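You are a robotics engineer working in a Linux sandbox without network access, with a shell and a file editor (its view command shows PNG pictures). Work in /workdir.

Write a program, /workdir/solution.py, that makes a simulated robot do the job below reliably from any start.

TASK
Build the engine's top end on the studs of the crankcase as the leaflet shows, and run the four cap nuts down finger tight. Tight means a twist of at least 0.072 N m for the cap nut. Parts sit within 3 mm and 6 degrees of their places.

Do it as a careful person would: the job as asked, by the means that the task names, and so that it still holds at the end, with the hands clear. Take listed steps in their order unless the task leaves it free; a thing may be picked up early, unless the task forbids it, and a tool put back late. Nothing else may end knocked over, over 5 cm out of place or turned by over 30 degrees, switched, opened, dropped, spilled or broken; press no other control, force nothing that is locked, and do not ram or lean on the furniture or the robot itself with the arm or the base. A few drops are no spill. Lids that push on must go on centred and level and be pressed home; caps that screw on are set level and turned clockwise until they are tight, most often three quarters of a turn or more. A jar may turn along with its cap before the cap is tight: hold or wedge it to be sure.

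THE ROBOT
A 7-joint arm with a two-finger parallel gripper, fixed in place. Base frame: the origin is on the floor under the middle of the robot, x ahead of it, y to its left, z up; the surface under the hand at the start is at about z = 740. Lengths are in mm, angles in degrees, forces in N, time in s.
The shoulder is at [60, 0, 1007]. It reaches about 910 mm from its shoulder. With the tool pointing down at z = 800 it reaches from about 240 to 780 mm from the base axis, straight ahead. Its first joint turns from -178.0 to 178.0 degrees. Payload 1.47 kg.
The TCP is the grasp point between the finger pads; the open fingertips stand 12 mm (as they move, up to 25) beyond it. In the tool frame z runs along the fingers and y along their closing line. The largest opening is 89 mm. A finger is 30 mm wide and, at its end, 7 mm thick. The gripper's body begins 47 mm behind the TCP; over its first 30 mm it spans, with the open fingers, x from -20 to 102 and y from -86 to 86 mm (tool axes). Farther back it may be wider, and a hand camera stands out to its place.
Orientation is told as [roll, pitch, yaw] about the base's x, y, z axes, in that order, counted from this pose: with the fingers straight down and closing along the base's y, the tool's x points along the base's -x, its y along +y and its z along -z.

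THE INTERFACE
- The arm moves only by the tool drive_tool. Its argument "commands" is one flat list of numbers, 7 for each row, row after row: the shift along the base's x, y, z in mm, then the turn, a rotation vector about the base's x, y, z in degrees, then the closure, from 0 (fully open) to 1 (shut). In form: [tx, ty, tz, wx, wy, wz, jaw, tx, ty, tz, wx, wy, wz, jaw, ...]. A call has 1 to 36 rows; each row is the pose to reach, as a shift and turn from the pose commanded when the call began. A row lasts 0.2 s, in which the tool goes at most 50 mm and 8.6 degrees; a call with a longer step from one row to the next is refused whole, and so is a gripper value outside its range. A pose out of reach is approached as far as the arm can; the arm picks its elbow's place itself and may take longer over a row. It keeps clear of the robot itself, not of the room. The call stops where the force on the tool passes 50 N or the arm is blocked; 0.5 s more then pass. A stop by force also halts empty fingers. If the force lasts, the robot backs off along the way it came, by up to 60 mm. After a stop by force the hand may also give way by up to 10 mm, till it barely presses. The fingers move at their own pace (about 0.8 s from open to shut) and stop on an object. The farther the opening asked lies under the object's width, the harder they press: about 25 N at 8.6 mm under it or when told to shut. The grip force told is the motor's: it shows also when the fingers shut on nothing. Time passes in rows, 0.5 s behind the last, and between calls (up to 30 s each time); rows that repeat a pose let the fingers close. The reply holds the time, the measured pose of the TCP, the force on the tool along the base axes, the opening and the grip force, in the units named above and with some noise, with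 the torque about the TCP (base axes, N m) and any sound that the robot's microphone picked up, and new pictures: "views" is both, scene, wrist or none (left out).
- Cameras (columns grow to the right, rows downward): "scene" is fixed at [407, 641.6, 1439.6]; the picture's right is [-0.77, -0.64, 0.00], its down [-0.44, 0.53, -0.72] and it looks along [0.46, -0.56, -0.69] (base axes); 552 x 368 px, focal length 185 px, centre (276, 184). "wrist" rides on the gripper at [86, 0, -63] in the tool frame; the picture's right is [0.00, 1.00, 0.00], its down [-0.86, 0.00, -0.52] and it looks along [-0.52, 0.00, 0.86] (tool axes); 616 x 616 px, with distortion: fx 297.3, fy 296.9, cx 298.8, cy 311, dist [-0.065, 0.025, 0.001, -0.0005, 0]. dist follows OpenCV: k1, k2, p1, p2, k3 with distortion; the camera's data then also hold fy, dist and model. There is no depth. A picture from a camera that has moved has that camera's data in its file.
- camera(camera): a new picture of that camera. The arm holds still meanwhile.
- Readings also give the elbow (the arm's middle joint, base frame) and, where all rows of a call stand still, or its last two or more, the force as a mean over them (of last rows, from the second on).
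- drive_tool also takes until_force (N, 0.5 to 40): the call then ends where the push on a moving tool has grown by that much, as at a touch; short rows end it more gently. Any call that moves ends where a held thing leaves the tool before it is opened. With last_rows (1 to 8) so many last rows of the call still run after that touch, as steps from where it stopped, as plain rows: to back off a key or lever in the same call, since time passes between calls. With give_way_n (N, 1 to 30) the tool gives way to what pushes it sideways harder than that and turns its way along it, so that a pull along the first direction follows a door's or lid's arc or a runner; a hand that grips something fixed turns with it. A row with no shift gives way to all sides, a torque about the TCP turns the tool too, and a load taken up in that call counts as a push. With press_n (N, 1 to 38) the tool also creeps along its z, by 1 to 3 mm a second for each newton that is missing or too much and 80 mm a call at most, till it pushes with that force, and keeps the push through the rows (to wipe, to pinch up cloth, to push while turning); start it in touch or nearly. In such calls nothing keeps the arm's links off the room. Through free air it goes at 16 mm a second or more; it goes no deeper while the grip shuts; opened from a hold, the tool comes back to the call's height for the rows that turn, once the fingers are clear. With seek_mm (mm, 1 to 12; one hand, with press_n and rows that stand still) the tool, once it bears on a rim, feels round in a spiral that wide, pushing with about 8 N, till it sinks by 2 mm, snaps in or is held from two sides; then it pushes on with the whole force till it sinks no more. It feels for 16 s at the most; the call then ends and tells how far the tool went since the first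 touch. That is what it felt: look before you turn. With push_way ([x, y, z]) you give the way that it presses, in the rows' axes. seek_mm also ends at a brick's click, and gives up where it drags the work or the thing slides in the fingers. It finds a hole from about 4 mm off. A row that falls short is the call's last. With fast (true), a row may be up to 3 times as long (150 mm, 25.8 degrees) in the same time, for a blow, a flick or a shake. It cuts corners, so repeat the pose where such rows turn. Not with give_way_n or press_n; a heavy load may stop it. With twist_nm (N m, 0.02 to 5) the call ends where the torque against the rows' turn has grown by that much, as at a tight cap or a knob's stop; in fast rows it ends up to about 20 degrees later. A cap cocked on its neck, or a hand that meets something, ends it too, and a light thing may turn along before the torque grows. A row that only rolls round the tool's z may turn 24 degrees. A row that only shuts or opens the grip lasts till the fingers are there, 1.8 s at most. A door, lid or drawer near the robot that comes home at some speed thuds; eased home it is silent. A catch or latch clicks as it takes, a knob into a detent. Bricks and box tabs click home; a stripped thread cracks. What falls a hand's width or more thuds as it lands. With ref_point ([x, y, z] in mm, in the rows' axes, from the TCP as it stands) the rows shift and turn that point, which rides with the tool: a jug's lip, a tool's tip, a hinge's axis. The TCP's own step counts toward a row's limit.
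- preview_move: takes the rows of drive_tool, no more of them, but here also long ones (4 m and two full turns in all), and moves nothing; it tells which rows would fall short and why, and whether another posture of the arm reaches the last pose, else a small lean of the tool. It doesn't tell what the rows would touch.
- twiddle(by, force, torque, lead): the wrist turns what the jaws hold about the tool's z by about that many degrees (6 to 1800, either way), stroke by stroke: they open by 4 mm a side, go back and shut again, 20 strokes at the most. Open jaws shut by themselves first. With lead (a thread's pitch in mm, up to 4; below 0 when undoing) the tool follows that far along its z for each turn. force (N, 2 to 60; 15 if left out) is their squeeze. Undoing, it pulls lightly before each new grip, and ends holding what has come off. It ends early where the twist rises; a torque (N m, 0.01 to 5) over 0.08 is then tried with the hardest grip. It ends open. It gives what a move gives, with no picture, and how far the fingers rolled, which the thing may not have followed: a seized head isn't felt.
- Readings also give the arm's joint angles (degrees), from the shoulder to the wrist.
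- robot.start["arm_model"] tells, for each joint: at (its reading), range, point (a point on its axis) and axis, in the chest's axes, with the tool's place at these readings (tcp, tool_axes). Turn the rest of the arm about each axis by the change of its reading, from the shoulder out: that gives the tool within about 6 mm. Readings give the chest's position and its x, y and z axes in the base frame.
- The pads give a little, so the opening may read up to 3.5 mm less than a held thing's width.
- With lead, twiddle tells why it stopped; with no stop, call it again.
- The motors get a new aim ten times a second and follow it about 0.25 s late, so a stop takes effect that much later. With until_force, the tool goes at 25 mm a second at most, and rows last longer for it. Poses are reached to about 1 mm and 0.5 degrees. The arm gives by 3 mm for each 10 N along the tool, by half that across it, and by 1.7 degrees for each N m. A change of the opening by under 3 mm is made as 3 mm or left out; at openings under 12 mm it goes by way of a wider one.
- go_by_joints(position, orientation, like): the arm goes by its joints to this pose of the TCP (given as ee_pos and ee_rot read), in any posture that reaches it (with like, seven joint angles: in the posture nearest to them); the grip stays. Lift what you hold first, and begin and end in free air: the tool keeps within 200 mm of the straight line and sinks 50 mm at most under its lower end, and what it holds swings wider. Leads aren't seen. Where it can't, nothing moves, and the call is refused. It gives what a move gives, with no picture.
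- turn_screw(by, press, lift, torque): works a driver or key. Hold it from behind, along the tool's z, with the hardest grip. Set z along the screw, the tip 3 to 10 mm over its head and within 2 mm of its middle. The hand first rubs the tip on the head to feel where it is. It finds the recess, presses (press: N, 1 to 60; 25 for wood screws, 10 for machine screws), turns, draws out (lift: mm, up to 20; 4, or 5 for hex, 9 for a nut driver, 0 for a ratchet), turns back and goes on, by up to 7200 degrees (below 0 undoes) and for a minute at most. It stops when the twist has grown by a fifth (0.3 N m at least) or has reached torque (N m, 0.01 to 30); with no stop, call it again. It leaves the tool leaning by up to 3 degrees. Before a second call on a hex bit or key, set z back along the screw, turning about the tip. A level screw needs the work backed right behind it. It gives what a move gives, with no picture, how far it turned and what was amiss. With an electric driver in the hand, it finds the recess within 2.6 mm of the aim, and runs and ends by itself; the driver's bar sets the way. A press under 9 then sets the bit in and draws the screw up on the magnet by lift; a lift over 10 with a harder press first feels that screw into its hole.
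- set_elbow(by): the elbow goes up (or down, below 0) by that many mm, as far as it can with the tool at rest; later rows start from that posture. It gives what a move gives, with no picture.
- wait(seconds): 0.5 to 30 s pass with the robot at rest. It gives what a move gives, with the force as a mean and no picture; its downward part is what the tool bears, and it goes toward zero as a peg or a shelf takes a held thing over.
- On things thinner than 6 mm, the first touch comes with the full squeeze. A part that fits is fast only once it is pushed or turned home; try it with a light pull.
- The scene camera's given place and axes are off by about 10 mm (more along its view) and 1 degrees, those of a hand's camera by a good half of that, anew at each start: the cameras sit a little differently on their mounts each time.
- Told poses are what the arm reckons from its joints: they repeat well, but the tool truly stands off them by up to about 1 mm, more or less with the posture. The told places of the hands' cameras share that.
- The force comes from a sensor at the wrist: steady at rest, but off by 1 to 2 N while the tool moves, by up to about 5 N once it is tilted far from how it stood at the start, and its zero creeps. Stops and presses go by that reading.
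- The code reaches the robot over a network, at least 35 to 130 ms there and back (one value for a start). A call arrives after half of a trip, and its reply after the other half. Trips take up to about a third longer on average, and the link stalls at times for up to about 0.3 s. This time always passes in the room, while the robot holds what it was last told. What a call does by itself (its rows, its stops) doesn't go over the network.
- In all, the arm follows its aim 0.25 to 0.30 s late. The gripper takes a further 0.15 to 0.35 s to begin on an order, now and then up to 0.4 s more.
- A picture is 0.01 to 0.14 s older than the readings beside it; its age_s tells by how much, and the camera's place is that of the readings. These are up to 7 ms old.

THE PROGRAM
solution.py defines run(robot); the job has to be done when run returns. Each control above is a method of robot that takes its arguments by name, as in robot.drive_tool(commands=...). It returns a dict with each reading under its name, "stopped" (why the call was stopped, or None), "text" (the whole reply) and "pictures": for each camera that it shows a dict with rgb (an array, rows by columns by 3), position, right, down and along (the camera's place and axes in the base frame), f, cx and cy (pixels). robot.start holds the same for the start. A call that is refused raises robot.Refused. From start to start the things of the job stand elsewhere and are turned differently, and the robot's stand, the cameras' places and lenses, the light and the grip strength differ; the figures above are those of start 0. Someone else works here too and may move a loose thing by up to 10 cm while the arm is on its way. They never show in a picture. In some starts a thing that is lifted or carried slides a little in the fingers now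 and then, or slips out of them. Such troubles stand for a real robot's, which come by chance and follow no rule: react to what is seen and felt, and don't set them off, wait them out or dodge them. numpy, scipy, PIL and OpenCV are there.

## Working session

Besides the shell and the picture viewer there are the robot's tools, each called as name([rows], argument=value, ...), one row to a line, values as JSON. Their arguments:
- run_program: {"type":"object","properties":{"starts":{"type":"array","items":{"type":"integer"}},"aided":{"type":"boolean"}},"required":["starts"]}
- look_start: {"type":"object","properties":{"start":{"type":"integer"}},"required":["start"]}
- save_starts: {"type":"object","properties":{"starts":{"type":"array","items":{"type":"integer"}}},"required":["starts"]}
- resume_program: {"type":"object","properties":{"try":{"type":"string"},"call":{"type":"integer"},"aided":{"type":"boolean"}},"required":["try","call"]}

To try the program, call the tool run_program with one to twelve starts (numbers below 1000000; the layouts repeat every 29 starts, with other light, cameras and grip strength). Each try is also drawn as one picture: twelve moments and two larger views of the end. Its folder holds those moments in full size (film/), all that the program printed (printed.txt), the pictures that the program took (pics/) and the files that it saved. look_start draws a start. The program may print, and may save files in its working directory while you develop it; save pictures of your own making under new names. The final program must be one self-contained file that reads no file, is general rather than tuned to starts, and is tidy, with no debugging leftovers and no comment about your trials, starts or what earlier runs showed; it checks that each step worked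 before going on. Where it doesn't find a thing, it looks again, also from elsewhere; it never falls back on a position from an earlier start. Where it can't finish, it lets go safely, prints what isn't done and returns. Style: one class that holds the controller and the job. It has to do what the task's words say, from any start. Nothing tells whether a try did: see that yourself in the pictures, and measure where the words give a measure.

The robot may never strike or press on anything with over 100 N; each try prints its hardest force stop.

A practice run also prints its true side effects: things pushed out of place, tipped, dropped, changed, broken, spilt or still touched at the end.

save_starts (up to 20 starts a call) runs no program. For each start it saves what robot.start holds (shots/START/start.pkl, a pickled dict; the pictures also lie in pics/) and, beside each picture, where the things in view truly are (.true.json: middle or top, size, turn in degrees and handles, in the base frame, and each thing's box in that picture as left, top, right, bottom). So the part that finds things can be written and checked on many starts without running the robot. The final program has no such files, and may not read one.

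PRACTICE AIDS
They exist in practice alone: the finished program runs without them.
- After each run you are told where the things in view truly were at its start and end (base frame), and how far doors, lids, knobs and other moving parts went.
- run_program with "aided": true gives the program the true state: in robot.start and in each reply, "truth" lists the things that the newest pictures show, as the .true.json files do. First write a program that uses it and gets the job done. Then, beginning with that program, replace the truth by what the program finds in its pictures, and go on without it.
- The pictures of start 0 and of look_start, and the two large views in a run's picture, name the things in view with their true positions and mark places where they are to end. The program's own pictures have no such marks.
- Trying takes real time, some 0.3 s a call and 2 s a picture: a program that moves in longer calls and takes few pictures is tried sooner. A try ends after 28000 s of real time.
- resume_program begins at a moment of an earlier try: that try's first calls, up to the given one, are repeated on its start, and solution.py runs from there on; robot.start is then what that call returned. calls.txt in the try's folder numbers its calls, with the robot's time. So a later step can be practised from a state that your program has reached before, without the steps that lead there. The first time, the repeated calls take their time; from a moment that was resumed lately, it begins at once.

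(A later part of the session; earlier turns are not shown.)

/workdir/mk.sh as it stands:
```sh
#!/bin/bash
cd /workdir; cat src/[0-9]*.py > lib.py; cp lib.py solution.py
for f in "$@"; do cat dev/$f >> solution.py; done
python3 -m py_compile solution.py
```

```bash
cd /workdir; cut -c1-200 runs/074_start290/log.txt; cat /tmp/o1 /tmp/o2 | cut -c1-330
```

```text
7 ['dowel', 'dowel', 'base gasket', 'barrel', 'dowel', 'dowel', 'fire ring gasket']
 739   fitted 0.90 [1.1 0.9 4.5] tilt 2.1
 739   examined False 
the head has stuck over its seat; trying again
 739   SHAKE
      #17 drive z969.6 F[0.7, 0.6, 0.1] w26.7 stopped in row 5: the force on the tool changed by as much as was asked; the commanded pose now lies on the row's line, as far along as the tool got {"joi
 786   fitted 0.89 [1.4 0.7 4.3] tilt 2.6
 786   examined False 
the head has stuck over its seat; trying again
 786   SHAKE
      #41 drive z971.5 F[0.3, 0.7, 0.2] w26.7 stopped in row 5: the force on the tool changed by as much as was asked; the commanded pose now lies on the row's line, as far along as the tool got {"joi
 836   fitted 0.89 [1.2 0.7 4.3] tilt 2.9
 836   examined False 
the head has stuck over its seat; trying again
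 836   take head lean -2 roll -2 open 38 cost 1.2 seat 
 857   held w26.7
 860   inspect [-0.4  0.5  1.2] [ 0.5 -0.1 -0.1] 
      #78 drive z970.5 F[1.1, 1.0, -5.0] w27.3 stopped in row 7: the force on the tool changed by as much as was asked; the commanded pose now lies on the row's line, as far along as the tool got {"jo
 871   lowered to +3.8 [ 1.1  1.  -5. ]
 884   fitted 0.85 [-0.3 -0.3  0.3] tilt 0.3
 884   examined True 
 0 r465| ct30/9.7P0 || dl0/6.0 dl0/5.9 bt35/3.5 bl0/3.7 dl0/1.1 dl-12/1.5 ft35/3.4 hd0/0.6 ct-0/1.6 ct-0/1.8 cr0/0.6 ct0/0.0 ct0/0.0 ct0/7.4P0 ct0/0.0 ct12/8.0P0 ct0/0.0 51s 
 1 r493| ct4/23.0P0 dl12/12.7P0 || dl30/4.3 dl-40/4.2 bt35/3.6 bl0/3.5 dl0/0.7 dl0/1.1 ft-45/3.4 hd0/0.4 ct0/0.6 ct-0/1.8 cr10/1.8 ct0/0.0 ct0/0.0 ct0/10.4P0 ct0/0.0 ct0/18.2P120 ct15/17.8P20 ct0/0.2 62s 
 2 r524| dl12/10.0P0 || dl36/4.1 dl-40/4.3 bt35/3.5 bl0/3.7 dl0/0.7 dl0/1.1 ft-0/8.5 hd-0/0.6 ct0/0.5 ct-35/10.7 cr-0/0.6 ct0/0.0 ct0/8.2P0 ct0/0.0 ct12/8.4P0 ct0/0.0 ct-24/10.2P0 ct0/0.0 51s 
 3 r493| || dl30/4.2 dl30/4.4 ct0/7.0P0 bt35/3.5 bl0/3.7 dl0/1.1 dl12/2.0 ct0/7.0P0 ct0/7.0P0 ft-0/8.4 hd0/0.5 ct0/1.8 ct-0/1.9 cr0/0.5 ct0/0.1 ct0/0.1 ct0/0.1 ct12/8.0P0 ct0/0.1 35s 
 4 r473| || dl0/5.9 dl0/6.0 ct15/12.1P bt39/4.0 bl-1/3.7 dl0/0.7 dl0/1.1 ft-44/3.5 hd-0/0.5 ct0/1.0 ct-0/2.0 cr-0/0.5 ct12/8.8P0 ct0/0.1 ct25/15.0P20 ct0/0.0 ct15/17.2P20 ct0/0.1 ct0/19.4P30 ct0/0.0 96s 
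 5 r580| || dl-40/4.4 dl-40/4.4 ct-0/9.0P bt-45/8.5 bl0/3.8 dl0/0.7 dl12/4.4 ct-24/9.0P0 ft-0/18.3 hd0/0.7 ct0/0.6 ct-45/9.8 cr0/0.7 ct0/0.2 ct0/0.1 ct-30/9.7P0 ct0/0.2 ct15/12.2P20 ct0/0.1 61s 
 6 r546| || dl24/4.8 dl30/4.8 bt35/3.7 bl0/3.4 dl0/0.8 dl0/1.1 ft39/3.1 hd0/1.1 ct9/6.0 ct0/1.7 cr15/8.3 ct0/0.0 ct-12/8.0P0 ct0/0.0 ct12/8.0P0 ct0/0.0 ct15/17.1P98 ct15/18.1P20 ct0/0.0 81s 
 7 r432| || dl36/4.2 dl-40/4.2 bt35/3.6 bl-0/3.7 dl0/0.7 dl12/1.7 ct0/7.0P0 ft35/3.4 hd0/0.5 ct0/1.1 ct-0/1.8 cr0/0.9 ct0/0.1 ct12/8.0P0 ct0/0.1 ct12/8.0P0 ct0/0.1 ct0/10.4P0 ct0/0.0 61s 
 8 r472| || dl0/5.9 dl0/6.0 bt35/3.6 bl0/3.6 dl0/0.7 dl0/0.7 ct0/7.0P0 ft-44/3.5 hd-0/0.5 ct-15r6/2.9 ct0/1.9 cr0/0.5 ct0/0.2 ct12/8.0P0 ct0/0.1 ct15/14.4P20 ct0/0.0 ct0/14.8P30 ct0/0.2 81s 
10 r487| || dl30/4.2 dl30/4.6 bt-45/7.7 bl0/3.6 dl0/0.7 dl0/0.7 ft0/8.6 hd0/0.4 ct0/3.6 ct0/7.0P0 ct0/1.9 cr0/0.4 ct0/0.1 ct0/0.5 ct0/9.0P0 ct0/0.1 ct12/13.2P0 ct0/0.1 39s 
12 r565| [DRAG cover [147.9 175.3  25.3] by [-79.5 -42.3   0. ] lean -45 roll 0 3s] || dl0/6.0 dl30/4.7 bt35/3.7 bl0/3.4 dl24/5.7 dl-60/10.2 ft-45/3.3 hd-0/0.3 ct0r-7/3.4 ct0/1.7 cr10r-8/4.9 ct0/1.2 ct12/8.0P0 ct0/0.0 ct0/8.2P0 ct0/0.1 ct35/25.2P20 ct0/0.0 52s 
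14 r580| || dl-40/4.3 dl-40/4.8 bt-45/7.9 bl1/3.8 dl0/0.7 dl0/1.2 ft39/22.3 hd-0/0.7 ct0/0.6 ct-45/9.8 cr0/0.7 ct0/0.4 ct0/8.2P0 ct0/0.1 ct-55/13.8P20 ct0/0.1 ct0/13.8P20 ct0/0.1 34s 
16 r473| || dl-40/4.5 dl24/4.8 bt35/3.5 bl0/3.6 dl0/1.1 dl12/1.9 ft-45/3.4 hd-0/0.5 ct-15/5.5 ct-0/1.9 cr-0/0.5 ct0/0.0 ct0/0.2 ct0/0.0 ct-55r-6/35.1P98 ct15/17.8P20 ct0/0.0 31s 
17 r596| [DRAG cover [229.4 111.8  24.6] by [-55.4 -70.9   0. ] lean -0 roll -24 2s] || dl0/6.0 dl-40/4.1 ct0/7.0P0 bt35/3.7 bl-1/3.5 dl0/1.1 dl36/4.4 ft-45/3.3 hd0r8/3.5 ct0/1.0 ct0/7.0P0 ct0/1.8 cr-10/2.5 ct0/0.0 ct0/0.0 ct0/7.8P0 ct0/0.1 ct-45/15.9P20 ct0/0.0 50s 
18 r604| [ROLL] [ROLL] dl8r-10/18.0P0 || dl0/6.0 dl-40/4.6 bt35/3.7 bl-10/5.1 dl0/0.7 dl0/1.8 ct0/7.0P0 ft-45/3.3 hd-20/3.2 ct-30/7.2 ct-0/1.7 cr-20r8/6.4 ct0/0.0 ct0/0.0 ct0/0.0 ct0/2.6 67s 
19 r589| || dl0/6.0 dl0/5.9 bt-45/6.6 bl0/3.7 dl0/0.7 dl-30/3.1 ft-0/8.4 hd-0/0.6 ct16/6.9 ct-46/9.9 cr0/0.6 ct0/0.0 ct0/1.3 ct12/8.0P0 ct0/0.1 ct-24/9.0P0 ct0/0.1 44s 
```

```bash
cd /workdir; ./mk.sh; cmp lib.py solution.py && wc solution.py; md5sum solution.py; grep -n -i -E "start[0-9]|trial|debug|pickle|open\(|truth" solution.py
```

```text
  2415  15951 131979 solution.py
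f6474aac409592ccede103b28df13507  solution.py
1059:            def rate(trial):
1060:                frame = placed(tilt, trial)
1194:            def rate(trial):
1195:                return overlap(placed(rotation, trial)) - max(-trial[2], trial[2] - 12, 0) / 100
```

run_program(starts=[299,301,302,305,306,307,308,309,310,311,312,313])

```text
start 299: the program ran to its end; ended at 2356 s after 954 calls; force stops 0; side effects: none; picture: runs/075_start299/film.png
truly, at the start (base frame, mm): new cylinder barrel middle [467.0, 164.0, 778.0], turned -134.0 degrees; new cylinder head middle [525.0, 410.0, 766.0], turned -41.0 degrees; finned cam cover middle [628.0, 323.0, 752.0], turned 24.0 degrees; base gasket middle [54.0, 549.0, 753.0], turned -45.0 degrees; fire ring gasket middle [132.0, 629.0, 753.0], turned -45.0 degrees; cover gasket middle [211.0, 709.0, 753.0], turned -45.0 degrees; hollow dowel middle [440.0, 359.0, 748.0], turned 71.0 degrees; hollow dowel middle [208.0, 538.0, 748.0], turned 47.0 degrees; hollow dowel middle [401.0, 728.0, 748.0], turned 124.0 degrees; hollow dowel middle [528.0, 279.0, 748.0], turned -167.0 degrees; new camshaft middle [339.0, 224.0, 755.0], turned -164.0 degrees; cap nut middle [325.0, 610.0, 748.0], turned -23.0 degrees; cap nut middle [-22.0, 553.0, 746.0], turned -60.0 degrees; cap nut middle [208.0, 471.0, 748.0], turned -13.0 degrees
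truly, at the end (base frame, mm): new cylinder barrel middle [333.0, 487.0, 867.0], turned -46.0 degrees; new cylinder head middle [334.0, 486.0, 933.0], turned -45.0 degrees; finned cam cover middle [330.0, 490.0, 972.0], turned -45.0 degrees; cover gasket middle [331.0, 490.0, 959.0], turned -45.0 degrees; cap nut middle [340.0, 442.0, 993.0], turned 98.0 degrees; cap nut middle [378.0, 480.0, 993.0], turned -53.0 degrees; cap nut middle [339.0, 520.0, 993.0], turned -24.0 degrees; cap nut middle [301.0, 482.0, 993.0], turned -111.0 degrees; dowel block middle [228.0, 380.0, 749.0], turned -45.0 degrees; gasket rest middle [132.0, 628.0, 746.0], turned -45.0 degrees
truly, parts that move: brown mailer left inner wall turns from 90 (shut) to 0 (open) degrees: 0 at the start, 0 to 0 on the way, 0 at the end; brown mailer left wall top turns from 90 (shut) to 0 (open) degrees: 0 at the start, 0 to 0 on the way, 0 at the end; brown mailer left outer wall turns from 90 (shut) to 0 (open) degrees: -0 at the start, -0 to -0 on the way, -0 at the end; brown mailer left front ear turns from 90 (shut) to 0 (open) degrees: -0 at the start, -0 to -0 on the way, -0 at the end; brown mailer left back ear turns from 90 (shut) to 0 (open) degrees: 0 at the start, 0 to 0 on the way, 0 at the end; brown mailer left lid wing turns from 90 (shut) to 0 (open) degrees: 0 at the start, 0 to 0 on the way, 0 at the end
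no dowel is in sight; trying again
The top end is built and its four cap nuts are tight.

start 301: the program ran to its end; ended at 2320 s after 927 calls; force stops 0; side effects: none; picture: runs/075_start301/film.png
truly, at the start (base frame, mm): new cylinder barrel middle [43.0, -480.0, 778.0], turned -139.0 degrees; new cylinder head middle [212.0, -445.0, 766.0], turned -16.0 degrees; finned cam cover middle [322.0, -563.0, 752.0], turned -39.0 degrees; base gasket middle [399.0, -56.0, 753.0], turned -131.0 degrees; fire ring gasket middle [484.0, -128.0, 753.0], turned -131.0 degrees; cover gasket middle [569.0, -201.0, 753.0], turned -131.0 degrees; hollow dowel middle [515.0, -467.0, 748.0], turned -127.0 degrees; hollow dowel middle [398.0, -465.0, 748.0], turned -154.0 degrees; hollow dowel middle [549.0, -416.0, 748.0], turned 78.0 degrees; hollow dowel middle [442.0, -427.0, 748.0], turned 131.0 degrees; new camshaft middle [486.0, -271.0, 755.0], turned -141.0 degrees; cap nut middle [399.0, -47.0, 748.0], turned -100.0 degrees; cap nut middle [555.0, -181.0, 762.0], turned 134.0 degrees; cap nut middle [244.0, -303.0, 748.0], turned -138.0 degrees; cap nut middle [511.0, -92.0, 762.0], turned 95.0 degrees; gasket rest middle [484.0, -129.0, 746.0], turned -131.0 degrees
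truly, at the end (base frame, mm): new cylinder barrel middle [345.0, -333.0, 867.0], turned -135.0 degrees; new cylinder head middle [345.0, -333.0, 933.0], turned -135.0 degrees; finned cam cover middle [349.0, -331.0, 972.0], turned -135.0 degrees; cap nut middle [300.0, -340.0, 993.0], turned 34.0 degrees; cap nut middle [340.0, -301.0, 993.0], turned -91.0 degrees; cap nut middle [378.0, -339.0, 993.0], turned -171.0 degrees; cap nut middle [339.0, -378.0, 993.0], turned -171.0 degrees; dowel block middle [238.0, -228.0, 749.0], turned -135.0 degrees; gasket rest middle [484.0, -128.0, 746.0], turned -130.0 degrees; top end leaflet middle [465.0, -693.0, 873.0], turned -136.0 degrees
truly, parts that move: brown mailer left inner wall turns from 90 (shut) to 0 (open) degrees: 0 at the start, 0 to 0 on the way, 0 at the end; brown mailer left wall top turns from 90 (shut) to 0 (open) degrees: 0 at the start, 0 to 0 on the way, 0 at the end; brown mailer left outer wall turns from 90 (shut) to 0 (open) degrees: -0 at the start, -0 to -0 on the way, -0 at the end; brown mailer left front ear turns from 90 (shut) to 0 (open) degrees: -0 at the start, -0 to -0 on the way, -0 at the end; brown mailer left back ear turns from 90 (shut) to 0 (open) degrees: 0 at the start, 0 to 0 on the way, 0 at the end; brown mailer left lid wing turns from 90 (shut) to 0 (open) degrees: 0 at the start, 0 to 0 on the way, 0 at the end
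no dowel is in sight; trying again
the cap nut has left the fingers; trying again
The top end is built and its four cap nuts are tight.

start 302: the program ran to its end; ended at 2436 s after 993 calls; force stops 0; side effects: none; picture: runs/075_start302/film.png
truly, at the start (base frame, mm): new cylinder barrel middle [734.0, -267.0, 778.0], turned 53.0 degrees; new cylinder head middle [796.0, -115.0, 766.0], turned 94.0 degrees; finned cam cover middle [855.0, 58.0, 752.0], turned 132.0 degrees; base gasket middle [362.0, 146.0, 753.0], turned -44.0 degrees; fire ring gasket middle [441.0, 226.0, 753.0], turned -44.0 degrees; cover gasket middle [519.0, 306.0, 753.0], turned -44.0 degrees; hollow dowel middle [617.0, -54.0, 748.0], turned -128.0 degrees; hollow dowel middle [294.0, 89.0, 748.0], turned 140.0 degrees; hollow dowel middle [492.0, 128.0, 748.0], turned 102.0 degrees; new camshaft middle [645.0, -177.0, 755.0], turned -47.0 degrees; cap nut middle [494.0, 318.0, 746.0], turned -163.0 degrees; cap nut middle [559.0, -179.0, 748.0], turned -27.0 degrees; cap nut middle [614.0, -112.0, 760.0], turned -107.0 degrees; dowel block middle [511.0, -45.0, 749.0], turned -45.0 degrees
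truly, at the end (base frame, mm): new cylinder barrel middle [617.0, 62.0, 867.0], turned -46.0 degrees; new cylinder head middle [617.0, 63.0, 933.0], turned -45.0 degrees; finned cam cover middle [613.0, 66.0, 972.0], turned -45.0 degrees; cover gasket middle [614.0, 65.0, 959.0], turned -45.0 degrees; cap nut middle [622.0, 95.0, 993.0], turned -113.0 degrees; cap nut middle [583.0, 57.0, 993.0], turned -166.0 degrees; cap nut middle [661.0, 56.0, 993.0], turned -107.0 degrees; cap nut middle [623.0, 18.0, 993.0], turned 67.0 degrees; dowel block middle [511.0, -45.0, 749.0], turned -45.0 degrees; gasket rest middle [441.0, 225.0, 746.0], turned -44.0 degrees
truly, parts that move: brown mailer left inner wall turns from 90 (shut) to 0 (open) degrees: 0 at the start, 0 to 0 on the way, 0 at the end; brown mailer left wall top turns from 90 (shut) to 0 (open) degrees: 0 at the start, 0 to 0 on the way, 0 at the end; brown mailer left outer wall turns from 90 (shut) to 0 (open) degrees: -0 at the start, -0 to -0 on the way, -0 at the end; brown mailer left front ear turns from 90 (shut) to 0 (open) degrees: -0 at the start, -0 to -0 on the way, -0 at the end; brown mailer left lid wing turns from 90 (shut) to 0 (open) degrees: 0 at the start, 0 to 0 on the way, 0 at the end
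the cap nut may have been moved; trying again
The top end is built and its four cap nuts are tight.

start 305: the program ran to its end; ended at 2281 s after 959 calls; force stops 0; side effects: none; picture: runs/075_start305/film.png
truly, at the start (base frame, mm): new cylinder barrel middle [469.0, 74.0, 778.0], turned -47.0 degrees; new cylinder head middle [587.0, 171.0, 766.0], turned -68.0 degrees; finned cam cover middle [702.0, 276.0, 752.0], turned 123.0 degrees; base gasket middle [180.0, 466.0, 753.0], turned -46.0 degrees; fire ring gasket middle [260.0, 544.0, 753.0], turned -46.0 degrees; cover gasket middle [340.0, 623.0, 753.0], turned -46.0 degrees; hollow dowel middle [438.0, 222.0, 748.0], turned -110.0 degrees; new camshaft middle [363.0, 188.0, 767.0], turned -47.0 degrees; cap nut middle [502.0, 240.0, 748.0], turned -74.0 degrees; spark plug box middle [629.0, -42.0, 750.0], turned 39.0 degrees
truly, at the end (base frame, mm): new cylinder barrel middle [405.0, 345.0, 867.0], turned -46.0 degrees; new cylinder head middle [404.0, 345.0, 933.0], turned -45.0 degrees; finned cam cover middle [401.0, 348.0, 972.0], turned -45.0 degrees; cover gasket middle [401.0, 348.0, 959.0], turned -45.0 degrees; cap nut middle [449.0, 339.0, 993.0], turned -155.0 degrees; cap nut middle [411.0, 301.0, 993.0], turned 14.0 degrees; cap nut middle [409.0, 378.0, 993.0], turned -67.0 degrees; cap nut middle [371.0, 340.0, 993.0], turned -65.0 degrees; dowel block middle [286.0, 236.0, 749.0], turned -50.0 degrees; gasket rest middle [260.0, 544.0, 746.0], turned -46.0 degrees; top end leaflet middle [790.0, 429.0, 873.0], turned -42.0 degrees
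truly, parts that move: brown mailer left inner wall turns from 90 (shut) to 0 (open) degrees: 0 at the start, 0 to 0 on the way, 0 at the end; brown mailer left wall top turns from 90 (shut) to 0 (open) degrees: 0 at the start, 0 to 0 on the way, 0 at the end; brown mailer left outer wall turns from 90 (shut) to 0 (open) degrees: -0 at the start, -0 to -0 on the way, -0 at the end; brown mailer left front ear turns from 90 (shut) to 0 (open) degrees: -0 at the start, -0 to -0 on the way, -0 at the end; brown mailer left back ear turns from 90 (shut) to 0 (open) degrees: 0 at the start, 0 to 0 on the way, 0 at the end; brown mailer left lid wing turns from 90 (shut) to 0 (open) degrees: 0 at the start, 0 to 0 on the way, 0 at the end
The top end is built and its four cap nuts are tight.

start 306: the program ran to its end; ended at 2066 s after 853 calls; force stops 0; side effects: none; picture: runs/075_start306/film.png
truly, at the start (base frame, mm): new cylinder barrel middle [394.0, -177.0, 778.0], turned -107.0 degrees; new cylinder head middle [527.0, -153.0, 766.0], turned -77.0 degrees; finned cam cover middle [647.0, -94.0, 752.0], turned 79.0 degrees; base gasket middle [351.0, 316.0, 753.0], turned -91.0 degrees; fire ring gasket middle [463.0, 313.0, 753.0], turned -91.0 degrees; cover gasket middle [577.0, 311.0, 753.0], turned -92.0 degrees; hollow dowel middle [652.0, 165.0, 748.0], turned -18.0 degrees; hollow dowel middle [312.0, 182.0, 748.0], turned -146.0 degrees; hollow dowel middle [640.0, 86.0, 748.0], turned -163.0 degrees; new camshaft middle [497.0, 207.0, 755.0], turned -137.0 degrees; cap nut middle [582.0, 313.0, 746.0], turned 41.0 degrees; cap nut middle [373.0, 60.0, 760.0], turned 151.0 degrees; cap nut middle [329.0, 255.0,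 760.0], turned 140.0 degrees; cap nut middle [391.0, -274.0, 748.0], turned 53.0 degrees; dowel block middle [380.0, 57.0, 749.0], turned -90.0 degrees
truly, at the end (base frame, mm): new cylinder barrel middle [531.0, 59.0, 867.0], turned -90.0 degrees; new cylinder head middle [530.0, 59.0, 933.0], turned -90.0 degrees; finned cam cover middle [530.0, 63.0, 972.0], turned -90.0 degrees; cover gasket middle [530.0, 63.0, 959.0], turned -90.0 degrees; cap nut middle [557.0, 78.0, 993.0], turned 69.0 degrees; cap nut middle [503.0, 22.0, 993.0], turned 64.0 degrees; cap nut middle [503.0, 78.0, 993.0], turned 131.0 degrees; cap nut middle [557.0, 22.0, 993.0], turned 31.0 degrees; dowel block middle [380.0, 57.0, 749.0], turned -90.0 degrees; top end leaflet middle [846.0, -54.0, 873.0], turned -100.0 degrees; gasket rest middle [463.0, 313.0, 746.0], turned -91.0 degrees
truly, parts that move: brown mailer left inner wall turns from 90 (shut) to 0 (open) degrees: 0 at the start, 0 to 0 on the way, 0 at the end; brown mailer left wall top turns from 90 (shut) to 0 (open) degrees: 0 at the start, 0 to 0 on the way, 0 at the end; brown mailer left outer wall turns from 90 (shut) to 0 (open) degrees: -0 at the start, -0 to -0 on the way, -0 at the end; brown mailer left front ear turns from 90 (shut) to 0 (open) degrees: -0 at the start, -0 to -0 on the way, -0 at the end; brown mailer left back ear turns from 90 (shut) to 0 (open) degrees: 0 at the start, 0 to 0 on the way, 0 at the end; brown mailer left lid wing turns from 90 (shut) to 0 (open) degrees: 0 at the start, 0 to 0 on the way, 0 at the end
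the barrel has stuck over its seat; trying again
The top end is built and its four cap nuts are tight.

start 307: the program ran to its end; ended at 2912 s after 1219 calls; force stops 0; side effects: none; picture: runs/075_start307/film.png
truly, at the start (base frame, mm): new cylinder barrel middle [709.0, -127.0, 778.0], turned -38.0 degrees; new cylinder head middle [815.0, -43.0, 766.0], turned 118.0 degrees; finned cam cover middle [878.0, 125.0, 752.0], turned 148.0 degrees; base gasket middle [343.0, 291.0, 753.0], turned -46.0 degrees; fire ring gasket middle [424.0, 368.0, 753.0], turned -46.0 degrees; cover gasket middle [505.0, 445.0, 753.0], turned -46.0 degrees; hollow dowel middle [632.0, -43.0, 748.0], turned 34.0 degrees; hollow dowel middle [473.0, 282.0, 748.0], turned -125.0 degrees; hollow dowel middle [690.0, 100.0, 748.0], turned -126.0 degrees; new camshaft middle [484.0, 30.0, 755.0], turned 135.0 degrees; cap nut middle [601.0, -41.0, 747.0], turned -126.0 degrees; cap nut middle [347.0, 247.0, 762.0], turned -166.0 degrees; cap nut middle [621.0, 376.0, 748.0], turned -179.0 degrees; cap nut middle [481.0, 419.0, 762.0], turned -170.0 degrees
truly, at the end (base frame, mm): new cylinder barrel middle [617.0, 203.0, 867.0], turned -45.0 degrees; new cylinder head middle [617.0, 203.0, 933.0], turned -45.0 degrees; finned cam cover middle [614.0, 207.0, 972.0], turned -45.0 degrees; cover gasket middle [615.0, 207.0, 959.0], turned -44.0 degrees; cap nut middle [622.0, 237.0, 993.0], turned 67.0 degrees; cap nut middle [661.0, 197.0, 993.0], turned -50.0 degrees; cap nut middle [623.0, 159.0, 993.0], turned -113.0 degrees; cap nut middle [583.0, 199.0, 993.0], turned -48.0 degrees; dowel block middle [511.0, 97.0, 749.0], turned -45.0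 degrees; gasket rest middle [424.0, 367.0, 746.0], turned -46.0 degrees
truly, parts that move: brown mailer left inner wall turns from 90 (shut) to 0 (open) degrees: 0 at the start, 0 to 0 on the way, 0 at the end; brown mailer left wall top turns from 90 (shut) to 0 (open) degrees: 0 at the start, 0 to 0 on the way, 0 at the end; brown mailer left front ear turns from 90 (shut) to 0 (open) degrees: -0 at the start, -0 to -0 on the way, -0 at the end; brown mailer left outer wall turns from 90 (shut) to 0 (open) degrees: -0 at the start, -0 to -0 on the way, -0 at the end; brown mailer front wall turns from 90 (shut) to 0 (open) degrees: 0 at the start, 0 to 0 on the way, 0 at the end; brown mailer left back ear turns from 90 (shut) to 0 (open) degrees: 0 at the start, 0 to 0 on the way, 0 at the end
something is in the fingers' way to the dowel; trying again
something is in the fingers' way to the dowel; trying again
the dowel has left the fingers; trying again
the cover gasket has left the fingers; trying again
the cover has left the fingers; trying again
The top end is built and its four cap nuts are tight.

start 308: the program ran to its end; ended at 2202 s after 902 calls; force stops 0; side effects: none; picture: runs/075_start308/film.png
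truly, at the start (base frame, mm): new cylinder barrel middle [771.0, -242.0, 778.0], turned -47.0 degrees; new cylinder head middle [840.0, -68.0, 766.0], turned -2.0 degrees; finned cam cover middle [767.0, 188.0, 752.0], turned -27.0 degrees; base gasket middle [360.0, 151.0, 753.0], turned -46.0 degrees; fire ring gasket middle [440.0, 229.0, 753.0], turned -46.0 degrees; cover gasket middle [521.0, 307.0, 753.0], turned -46.0 degrees; hollow dowel middle [555.0, -103.0, 748.0], turned -179.0 degrees; hollow dowel middle [506.0, -43.0, 748.0], turned -100.0 degrees; hollow dowel middle [639.0, 177.0, 756.0], turned -122.0 degrees; hollow dowel middle [720.0, -172.0, 748.0], turned -128.0 degrees; new camshaft middle [654.0, -37.0, 755.0], turned -48.0 degrees; cap nut middle [545.0, 197.0, 748.0], turned 130.0 degrees; cap nut middle [437.0, 162.0, 748.0], turned -77.0 degrees; cap nut middle [418.0, 274.0, 762.0], turned 168.0 degrees; cap nut middle [665.0, -155.0, 748.0], turned -118.0 degrees; gasket rest middle [441.0, 229.0, 746.0], turned -46.0 degrees
truly, at the end (base frame, mm): new cylinder barrel middle [652.0, 97.0, 867.0], turned -45.0 degrees; new cylinder head middle [652.0, 97.0, 933.0], turned -45.0 degrees; finned cam cover middle [649.0, 100.0, 972.0], turned -45.0 degrees; cover gasket middle [649.0, 101.0, 959.0], turned -45.0 degrees; cap nut middle [619.0, 93.0, 993.0], turned 7.0 degrees; cap nut middle [657.0, 131.0, 993.0], turned -52.0 degrees; cap nut middle [697.0, 91.0, 993.0], turned -44.0 degrees; cap nut middle [658.0, 53.0, 993.0], turned -150.0 degrees; dowel block middle [546.0, -9.0, 749.0], turned -45.0 degrees; gasket rest middle [441.0, 229.0, 746.0], turned -46.0 degrees
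truly, parts that move: brown mailer left inner wall turns from 90 (shut) to 0 (open) degrees: 0 at the start, 0 to 0 on the way, 0 at the end
The top end is built and its four cap nuts are tight.

start 309: the program ran to its end; ended at 2321 s after 922 calls; force stops 0; side effects: none; picture: runs/075_start309/film.png
truly, at the start (base frame, mm): new cylinder barrel middle [361.0, 260.0, 778.0], turned 29.0 degrees; new cylinder head middle [461.0, 373.0, 766.0], turned -48.0 degrees; finned cam cover middle [511.0, 513.0, 752.0], turned -42.0 degrees; base gasket middle [-14.0, 639.0, 753.0], turned -50.0 degrees; fire ring gasket middle [72.0, 711.0, 753.0], turned -50.0 degrees; cover gasket middle [158.0, 783.0, 753.0], turned -50.0 degrees; hollow dowel middle [407.0, 481.0, 748.0], turned 58.0 degrees; hollow dowel middle [387.0, 458.0, 748.0], turned 84.0 degrees; hollow dowel middle [348.0, 396.0, 748.0], turned -159.0 degrees; new camshaft middle [341.0, 662.0, 755.0], turned -25.0 degrees; cap nut middle [221.0, 302.0, 748.0], turned -60.0 degrees; cap nut middle [140.0, 631.0, 748.0], turned -134.0 degrees; cap nut middle [248.0, 740.0, 748.0], turned 40.0 degrees; cap nut middle [-34.0, 546.0, 748.0], turned 34.0 degrees
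truly, at the end (base frame, mm): new cylinder barrel middle [264.0, 557.0, 867.0], turned -45.0 degrees; new cylinder head middle [263.0, 557.0, 933.0], turned -45.0 degrees; finned cam cover middle [260.0, 561.0, 972.0], turned -45.0 degrees; cover gasket middle [260.0, 561.0, 959.0], turned -45.0 degrees; cap nut middle [230.0, 552.0, 993.0], turned -74.0 degrees; cap nut middle [269.0, 513.0, 993.0], turned 21.0 degrees; cap nut middle [268.0, 590.0, 993.0], turned -112.0 degrees; cap nut middle [308.0, 551.0, 993.0], turned 38.0 degrees; dowel block middle [158.0, 450.0, 749.0], turned -45.0 degrees; gasket rest middle [72.0, 711.0, 746.0], turned -50.0 degrees
truly, parts that move: brown mailer left inner wall turns from 90 (shut) to 0 (open) degrees: 0 at the start, 0 to 0 on the way, 0 at the end; brown mailer left wall top turns from 90 (shut) to 0 (open) degrees: 0 at the start, 0 to 0 on the way, 0 at the end; brown mailer left outer wall turns from 90 (shut) to 0 (open) degrees: -0 at the start, -0 to -0 on the way, -0 at the end
no dowel is in sight; trying again
the camshaft may have been moved; trying again
The top end is built and its four cap nuts are tight.

start 310: the program ran to its end; ended at 2383 s after 959 calls; force stops 0; side effects: none; picture: runs/075_start310/film.png
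truly, at the start (base frame, mm): new cylinder barrel middle [334.0, -115.0, 778.0], turned 35.0 degrees; new cylinder head middle [467.0, -22.0, 766.0], turned -90.0 degrees; finned cam cover middle [596.0, -127.0, 752.0], turned 167.0 degrees; base gasket middle [323.0, 451.0, 753.0], turned -90.0 degrees; fire ring gasket middle [435.0, 451.0, 753.0], turned -90.0 degrees; cover gasket middle [547.0, 451.0, 753.0], turned -90.0 degrees; hollow dowel middle [325.0, 359.0, 748.0], turned -62.0 degrees; hollow dowel middle [720.0, 327.0, 748.0], turned -23.0 degrees; hollow dowel middle [580.0, 333.0, 748.0], turned 47.0 degrees; new camshaft middle [299.0, 64.0, 767.0], turned -121.0 degrees; cap nut middle [494.0, 457.0, 746.0], turned 75.0 degrees; cap nut middle [596.0, 256.0, 748.0], turned -135.0 degrees; cap nut middle [486.0, 75.0, 748.0], turned 30.0 degrees; cap nut middle [598.0, 374.0, 748.0], turned 14.0 degrees; gasket rest middle [435.0, 450.0, 746.0], turned -90.0 degrees
truly, at the end (base frame, mm): new cylinder barrel middle [480.0, 208.0, 867.0], turned -90.0 degrees; new cylinder head middle [481.0, 208.0, 933.0], turned -90.0 degrees; finned cam cover middle [480.0, 212.0, 972.0], turned -90.0 degrees; cover gasket middle [480.0, 212.0, 959.0], turned -90.0 degrees; cap nut middle [507.0, 228.0, 993.0], turned -140.0 degrees; cap nut middle [453.0, 172.0, 993.0], turned 79.0 degrees; cap nut middle [453.0, 228.0, 993.0], turned 162.0 degrees; cap nut middle [507.0, 172.0, 993.0], turned -142.0 degrees; dowel block middle [319.0, 170.0, 749.0], turned -88.0 degrees; gasket rest middle [435.0, 450.0, 746.0], turned -90.0 degrees; top end leaflet middle [774.0, -32.0, 873.0], turned -88.0 degrees
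truly, parts that move: brown mailer left inner wall turns from 90 (shut) to 0 (open) degrees: 0 at the start, 0 to 0 on the way, 0 at the end; brown mailer left wall top turns from 90 (shut) to 0 (open) degrees: 0 at the start, 0 to 0 on the way, 0 at the end; brown mailer left outer wall turns from 90 (shut) to 0 (open) degrees: -0 at the start, -0 to -0 on the way, -0 at the end; brown mailer left lid wing turns from 90 (shut) to 0 (open) degrees: 0 at the start, 0 to 0 on the way, 0 at the end
the barrel may have been moved; trying again
the head has left the fingers; trying again
the camshaft may have been moved; trying again
The top end is built and its four cap nuts are tight.

start 311: the program ran to its end; ended at 2293 s after 966 calls; force stops 0; side effects: none; picture: runs/075_start311/film.png
truly, at the start (base frame, mm): new cylinder barrel middle [572.0, 34.0, 778.0], turned 162.0 degrees; new cylinder head middle [722.0, 206.0, 766.0], turned 25.0 degrees; finned cam cover middle [563.0, 462.0, 752.0], turned 49.0 degrees; base gasket middle [236.0, 451.0, 753.0], turned -46.0 degrees; fire ring gasket middle [316.0, 529.0, 753.0], turned -46.0 degrees; cover gasket middle [396.0, 607.0, 753.0], turned -46.0 degrees; hollow dowel middle [311.0, 205.0, 748.0], turned 77.0 degrees; hollow dowel middle [494.0, 497.0, 748.0], turned 79.0 degrees; hollow dowel middle [508.0, 135.0, 748.0], turned 8.0 degrees; hollow dowel middle [620.0, 294.0, 748.0], turned 159.0 degrees; new camshaft middle [488.0, 214.0, 768.0], turned 67.0 degrees; cap nut middle [353.0, 454.0, 748.0], turned 83.0 degrees; cap nut middle [322.0, 592.0, 748.0], turned 149.0 degrees; cap nut middle [121.0, 450.0, 748.0], turned -20.0 degrees; cap nut middle [407.0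, 583.0, 748.0], turned 91.0 degrees; dowel block middle [371.0, 246.0, 749.0], turned -44.0 degrees
truly, at the end (base frame, mm): new cylinder barrel middle [475.0, 345.0, 867.0], turned -45.0 degrees; new cylinder head middle [475.0, 345.0, 933.0], turned -45.0 degrees; finned cam cover middle [473.0, 349.0, 972.0], turned -45.0 degrees; cover gasket middle [473.0, 348.0, 959.0], turned -44.0 degrees; cap nut middle [482.0, 301.0, 993.0], turned -86.0 degrees; cap nut middle [442.0, 340.0, 993.0], turned -81.0 degrees; cap nut middle [520.0, 339.0, 993.0], turned -20.0 degrees; cap nut middle [480.0, 378.0, 993.0], turned -80.0 degrees; dowel block middle [371.0, 246.0, 749.0], turned -44.0 degrees; gasket rest middle [316.0, 529.0, 746.0], turned -46.0 degrees; top end leaflet middle [862.0, 408.0, 873.0], turned -45.0 degrees
truly, parts that move: brown mailer left inner wall turns from 90 (shut) to 0 (open) degrees: 0 at the start, 0 to 0 on the way, 0 at the end; brown mailer left outer wall turns from 90 (shut) to 0 (open) degrees: -0 at the start, -0 to -0 on the way, -0 at the end; brown mailer left wall top turns from 90 (shut) to 0 (open) degrees: 0 at the start, 0 to 0 on the way, 0 at the end; brown mailer left front ear turns from 90 (shut) to 0 (open) degrees: -0 at the start, -0 to -0 on the way, -0 at the end; brown mailer left back ear turns from 90 (shut) to 0 (open) degrees: 0 at the start, 0 to 0 on the way, 0 at the end; brown mailer left lid wing turns from 90 (shut) to 0 (open) degrees: 0 at the start, 0 to 0 on the way, 0 at the end
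the cap nut has left the fingers; trying again
the cap nut has left the fingers; trying again
The top end is built and its four cap nuts are tight.

start 312: the program ran to its end; ended at 2333 s after 938 calls; force stops 0; side effects: none; picture: runs/075_start312/film.png
truly, at the start (base frame, mm): new cylinder barrel middle [414.0, 235.0, 778.0], turned -47.0 degrees; new cylinder head middle [556.0, 255.0, 766.0], turned -49.0 degrees; finned cam cover middle [664.0, 358.0, 752.0], turned -161.0 degrees; base gasket middle [45.0, 552.0, 753.0], turned -44.0 degrees; fire ring gasket middle [123.0, 633.0, 753.0], turned -44.0 degrees; cover gasket middle [200.0, 714.0, 753.0], turned -44.0 degrees; hollow dowel middle [374.0, 610.0, 748.0], turned -103.0 degrees; hollow dowel middle [305.0, 773.0, 748.0], turned -125.0 degrees; hollow dowel middle [466.0, 587.0, 748.0], turned 165.0 degrees; hollow dowel middle [344.0, 201.0, 748.0], turned 43.0 degrees; new camshaft middle [272.0, 317.0, 764.0], turned -123.0 degrees; cap nut middle [62.0, 655.0, 760.0], turned -140.0 degrees; cap nut middle [476.0, 445.0, 748.0], turned -98.0 degrees
truly, at the end (base frame, mm): new cylinder barrel middle [334.0, 487.0, 867.0], turned -45.0 degrees; new cylinder head middle [334.0, 486.0, 933.0], turned -45.0 degrees; finned cam cover middle [330.0, 490.0, 972.0], turned -45.0 degrees; cover gasket middle [331.0, 489.0, 959.0], turned -45.0 degrees; cap nut middle [301.0, 482.0, 993.0], turned -109.0 degrees; cap nut middle [378.0, 480.0, 993.0], turned 30.0 degrees; cap nut middle [340.0, 442.0, 993.0], turned -8.0 degrees; cap nut middle [339.0, 520.0, 993.0], turned -4.0 degrees; dowel block middle [222.0, 392.0, 749.0], turned -43.0 degrees; gasket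 rest middle [123.0, 633.0, 746.0], turned -44.0 degrees; top end leaflet middle [715.0, 578.0, 873.0], turned -44.0 degrees
truly, parts that move: brown mailer left inner wall turns from 90 (shut) to 0 (open) degrees: 0 at the start, 0 to 0 on the way, 0 at the end; brown mailer left wall top turns from 90 (shut) to 0 (open) degrees: 0 at the start, 0 to 0 on the way, 0 at the end; brown mailer left outer wall turns from 90 (shut) to 0 (open) degrees: -0 at the start, -0 to -0 on the way, -0 at the end; brown mailer left front ear turns from 90 (shut) to 0 (open) degrees: -0 at the start, -0 to -0 on the way, -0 at the end; brown mailer left back ear turns from 90 (shut) to 0 (open) degrees: 0 at the start, 0 to 0 on the way, 0 at the end; brown mailer left lid wing turns from 90 (shut) to 0 (open) degrees: 0 at the start, 0 to 0 on the way, 0 at the end
the base gasket has stuck over its seat; trying again
The top end is built and its four cap nuts are tight.

start 313: the program ran to its end; ended at 2354 s after 940 calls; force stops 0; side effects: none; picture: runs/075_start313/film.png
truly, at the start (base frame, mm): new cylinder barrel middle [327.0, -196.0, 778.0], turned 60.0 degrees; new cylinder head middle [455.0, -269.0, 766.0], turned -34.0 degrees; finned cam cover middle [602.0, -326.0, 752.0], turned 179.0 degrees; base gasket middle [707.0, 140.0, 753.0], turned -131.0 degrees; fire ring gasket middle [791.0, 66.0, 753.0], turned -131.0 degrees; cover gasket middle [875.0, -8.0, 753.0], turned -131.0 degrees; hollow dowel middle [690.0, -265.0, 748.0], turned 112.0 degrees; hollow dowel middle [672.0, 14.0, 748.0], turned 163.0 degrees; hollow dowel middle [404.0, -138.0, 748.0], turned 177.0 degrees; hollow dowel middle [629.0, 153.0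, 748.0], turned -28.0 degrees; new camshaft middle [744.0, -72.0, 759.0], turned -169.0 degrees; cap nut middle [871.0, -15.0, 748.0], turned -53.0 degrees; cap nut middle [756.0, 117.0, 748.0], turned 162.0 degrees; cap nut middle [771.0, 207.0, 746.0], turned 104.0 degrees; cap nut middle [507.0, -104.0, 748.0], turned 89.0 degrees; spark plug box middle [240.0, -347.0, 750.0], turned -51.0 degrees
truly, at the end (base frame, mm): new cylinder barrel middle [628.0, -122.0, 867.0], turned -135.0 degrees; new cylinder head middle [628.0, -122.0, 933.0], turned -135.0 degrees; finned cam cover middle [631.0, -119.0, 972.0], turned -135.0 degrees; fire ring gasket middle [631.0, -119.0, 906.0], turned -135.0 degrees; cover gasket middle [632.0, -118.0, 959.0], turned -135.0 degrees; cap nut middle [623.0, -89.0, 993.0], turned -5.0 degrees; cap nut middle [622.0, -166.0, 993.0], turned -17.0 degrees; cap nut middle [661.0, -127.0, 993.0], turned -113.0 degrees; cap nut middle [583.0, -128.0, 993.0], turned 94.0 degrees; dowel block middle [521.0, -16.0, 749.0], turned -135.0 degrees; gasket rest middle [791.0, 66.0, 746.0], turned -131.0 degrees; top end leaflet middle [760.0, -438.0, 873.0], turned -131.0 degrees
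truly, parts that move: brown mailer left inner wall turns from 90 (shut) to 0 (open) degrees: 0 at the start, 0 to 0 on the way, 0 at the end; brown mailer left wall top turns from 90 (shut) to 0 (open) degrees: 0 at the start, 0 to 0 on the way, 0 at the end; brown mailer left outer wall turns from 90 (shut) to 0 (open) degrees: -0 at the start, -0 to -0 on the way, -0 at the end; brown mailer left front ear turns from 90 (shut) to 0 (open) degrees: -0 at the start, -0 to -0 on the way, -0 at the end; brown mailer left lid wing turns from 90 (shut) to 0 (open) degrees: 0 at the start, 0 to 0 on the way, 0 at the end; brown mailer left back ear turns from 90 (shut) to 0 (open) degrees: 0 at the start, 0 to 0 on the way, 0 at the end
the cap nut has left the fingers; trying again
The top end is built and its four cap nuts are tight.
```

```bash
cd /workdir; ls runs/075_start299/film | tail -4; python3 - <<'EOF'
import cv2,glob,numpy as np
ims=[]
for d in sorted(glob.glob('/workdir/runs/075_start*')):
    f=sorted(glob.glob(d+'/pics/*_wrist.png'),key=lambda f:int(f.split('/')[-1].split('_')[0]))[-1]
    im=cv2.imread(f)[108:508,108:508].copy(); cv2.putText(im,d[-3:],(5,25),0,.8,(0,255,255),2); ims.append(im)
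cv2.imwrite('/workdir/v/end_wrist.png',np.vstack([np.hstack(ims[k:k+4]) for k in (0,4,8)]))
ims=[]
for d in sorted(glob.glob('/workdir/runs/075_start*')):
    im=cv2.imread(d+'/film.png')[600:,:]; im=cv2.resize(im,None,fx=.5,fy=.5,interpolation=cv2.INTER_AREA); cv2.putText(im,d[-3:],(5,25),0,.8,(0,255,255),2); ims.append(im)
cv2.imwrite('/workdir/v/end_scene.png',np.vstack([np.hstack(ims[k:k+2]) for k in range(0,12,2)]))
EOF
for d in runs/075_start*; do echo $d $(grep -c twiddle $d/calls.txt) $(cmp $d/solution.py solution.py && echo same); done; md5sum solution.py
```

```text
08_1207s.png
09_1561s.png
10_1960s.png
11_2356s.png
runs/075_start299 20 same
runs/075_start301 19 same
runs/075_start302 19 same
runs/075_start305 20 same
runs/075_start306 17 same
runs/075_start307 18 same
runs/075_start308 19 same
runs/075_start309 18 same
runs/075_start310 20 same
runs/075_start311 19 same
runs/075_start312 20 same
runs/075_start313 20 same
f6474aac409592ccede103b28df13507  solution.py
```

View /workdir/v/end_wrist.png

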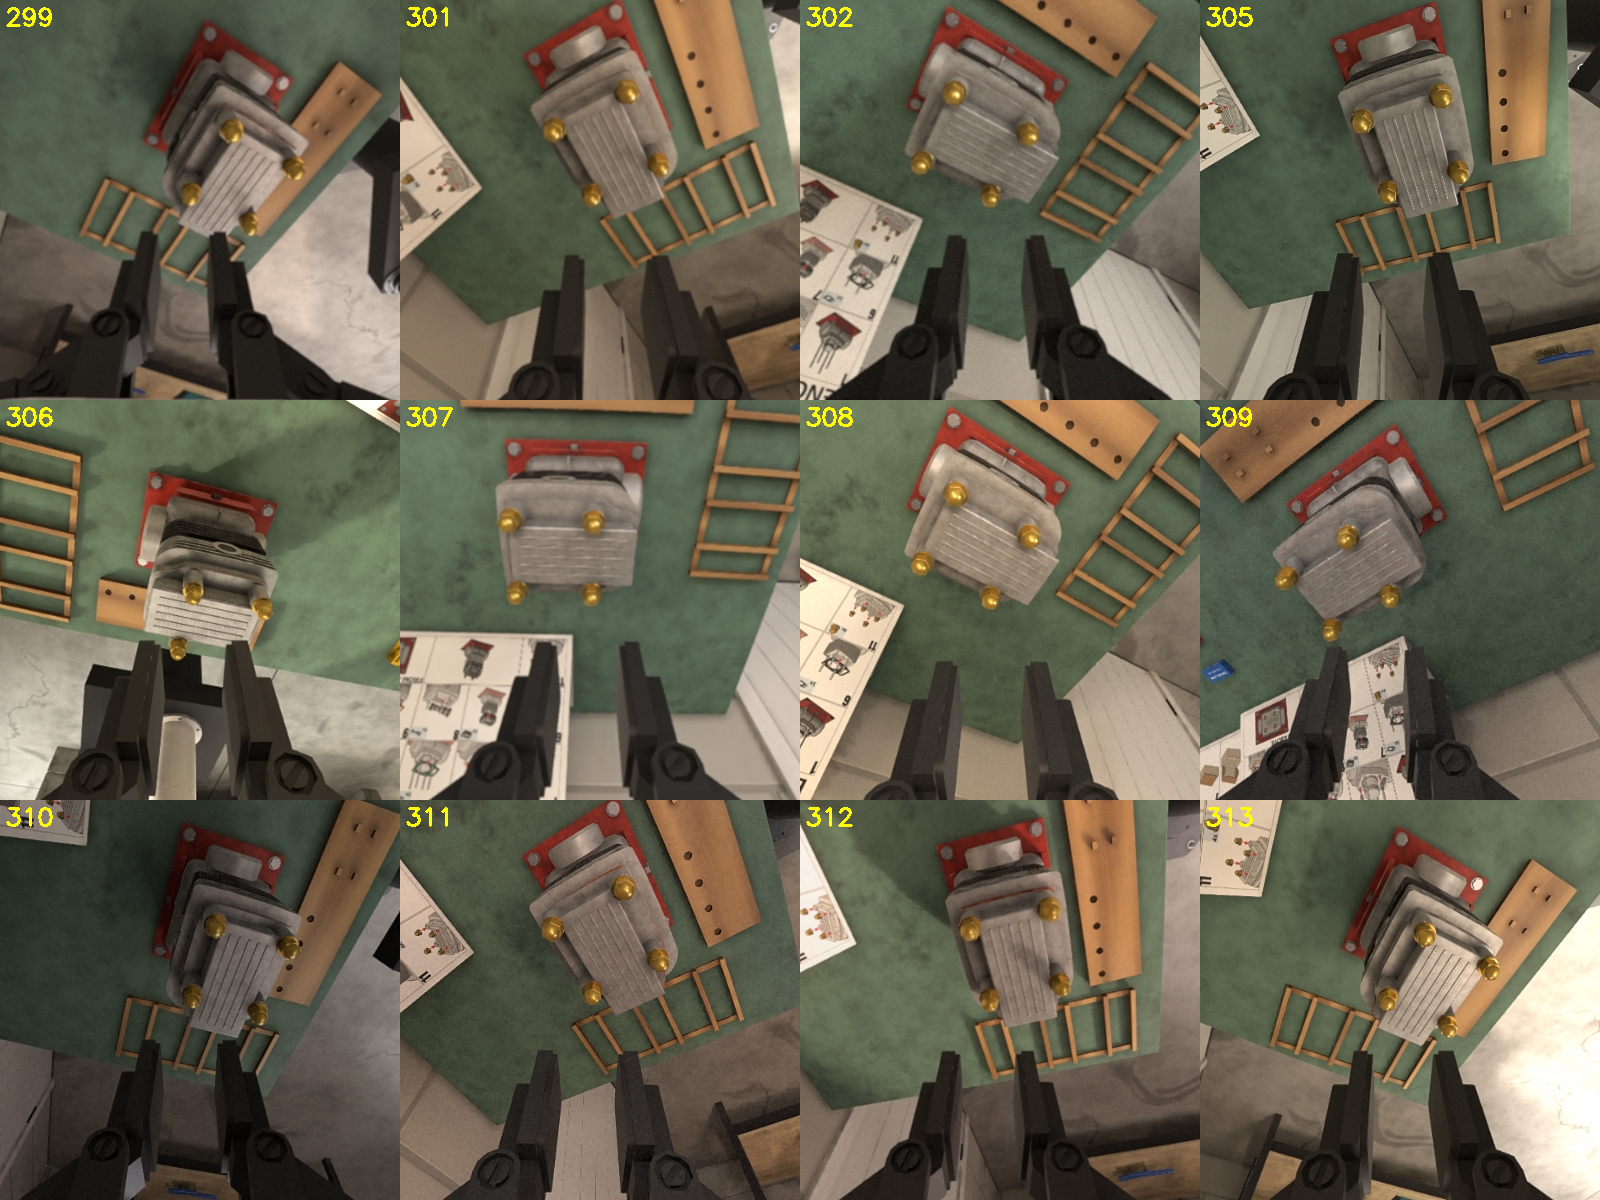

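View /workdir/v/end_scene.png

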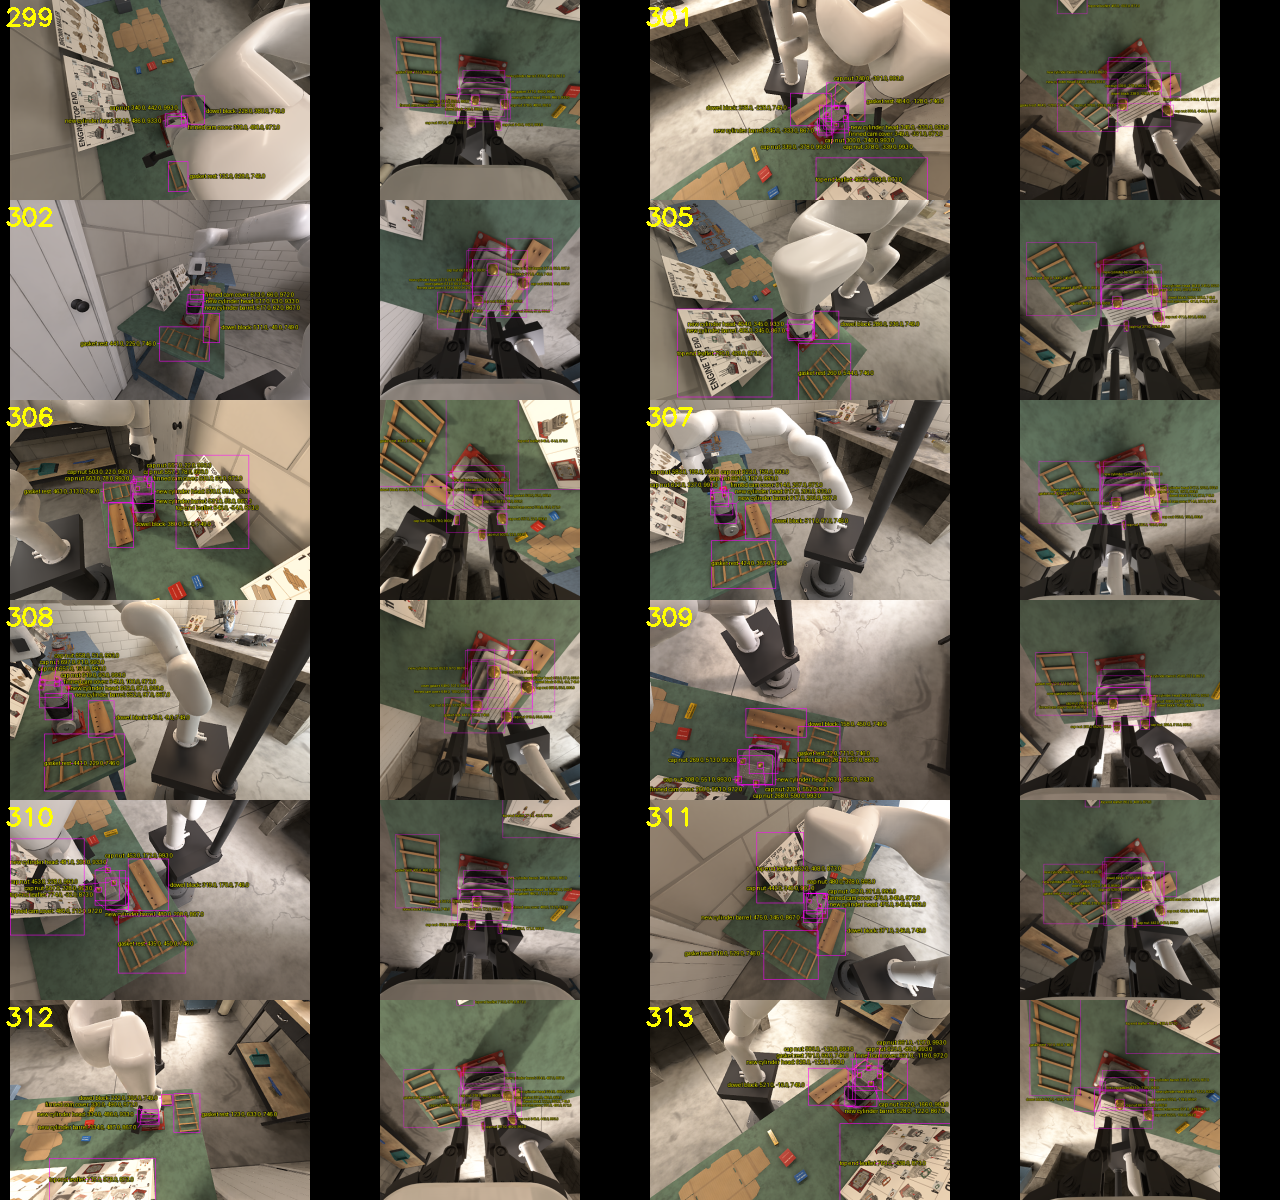

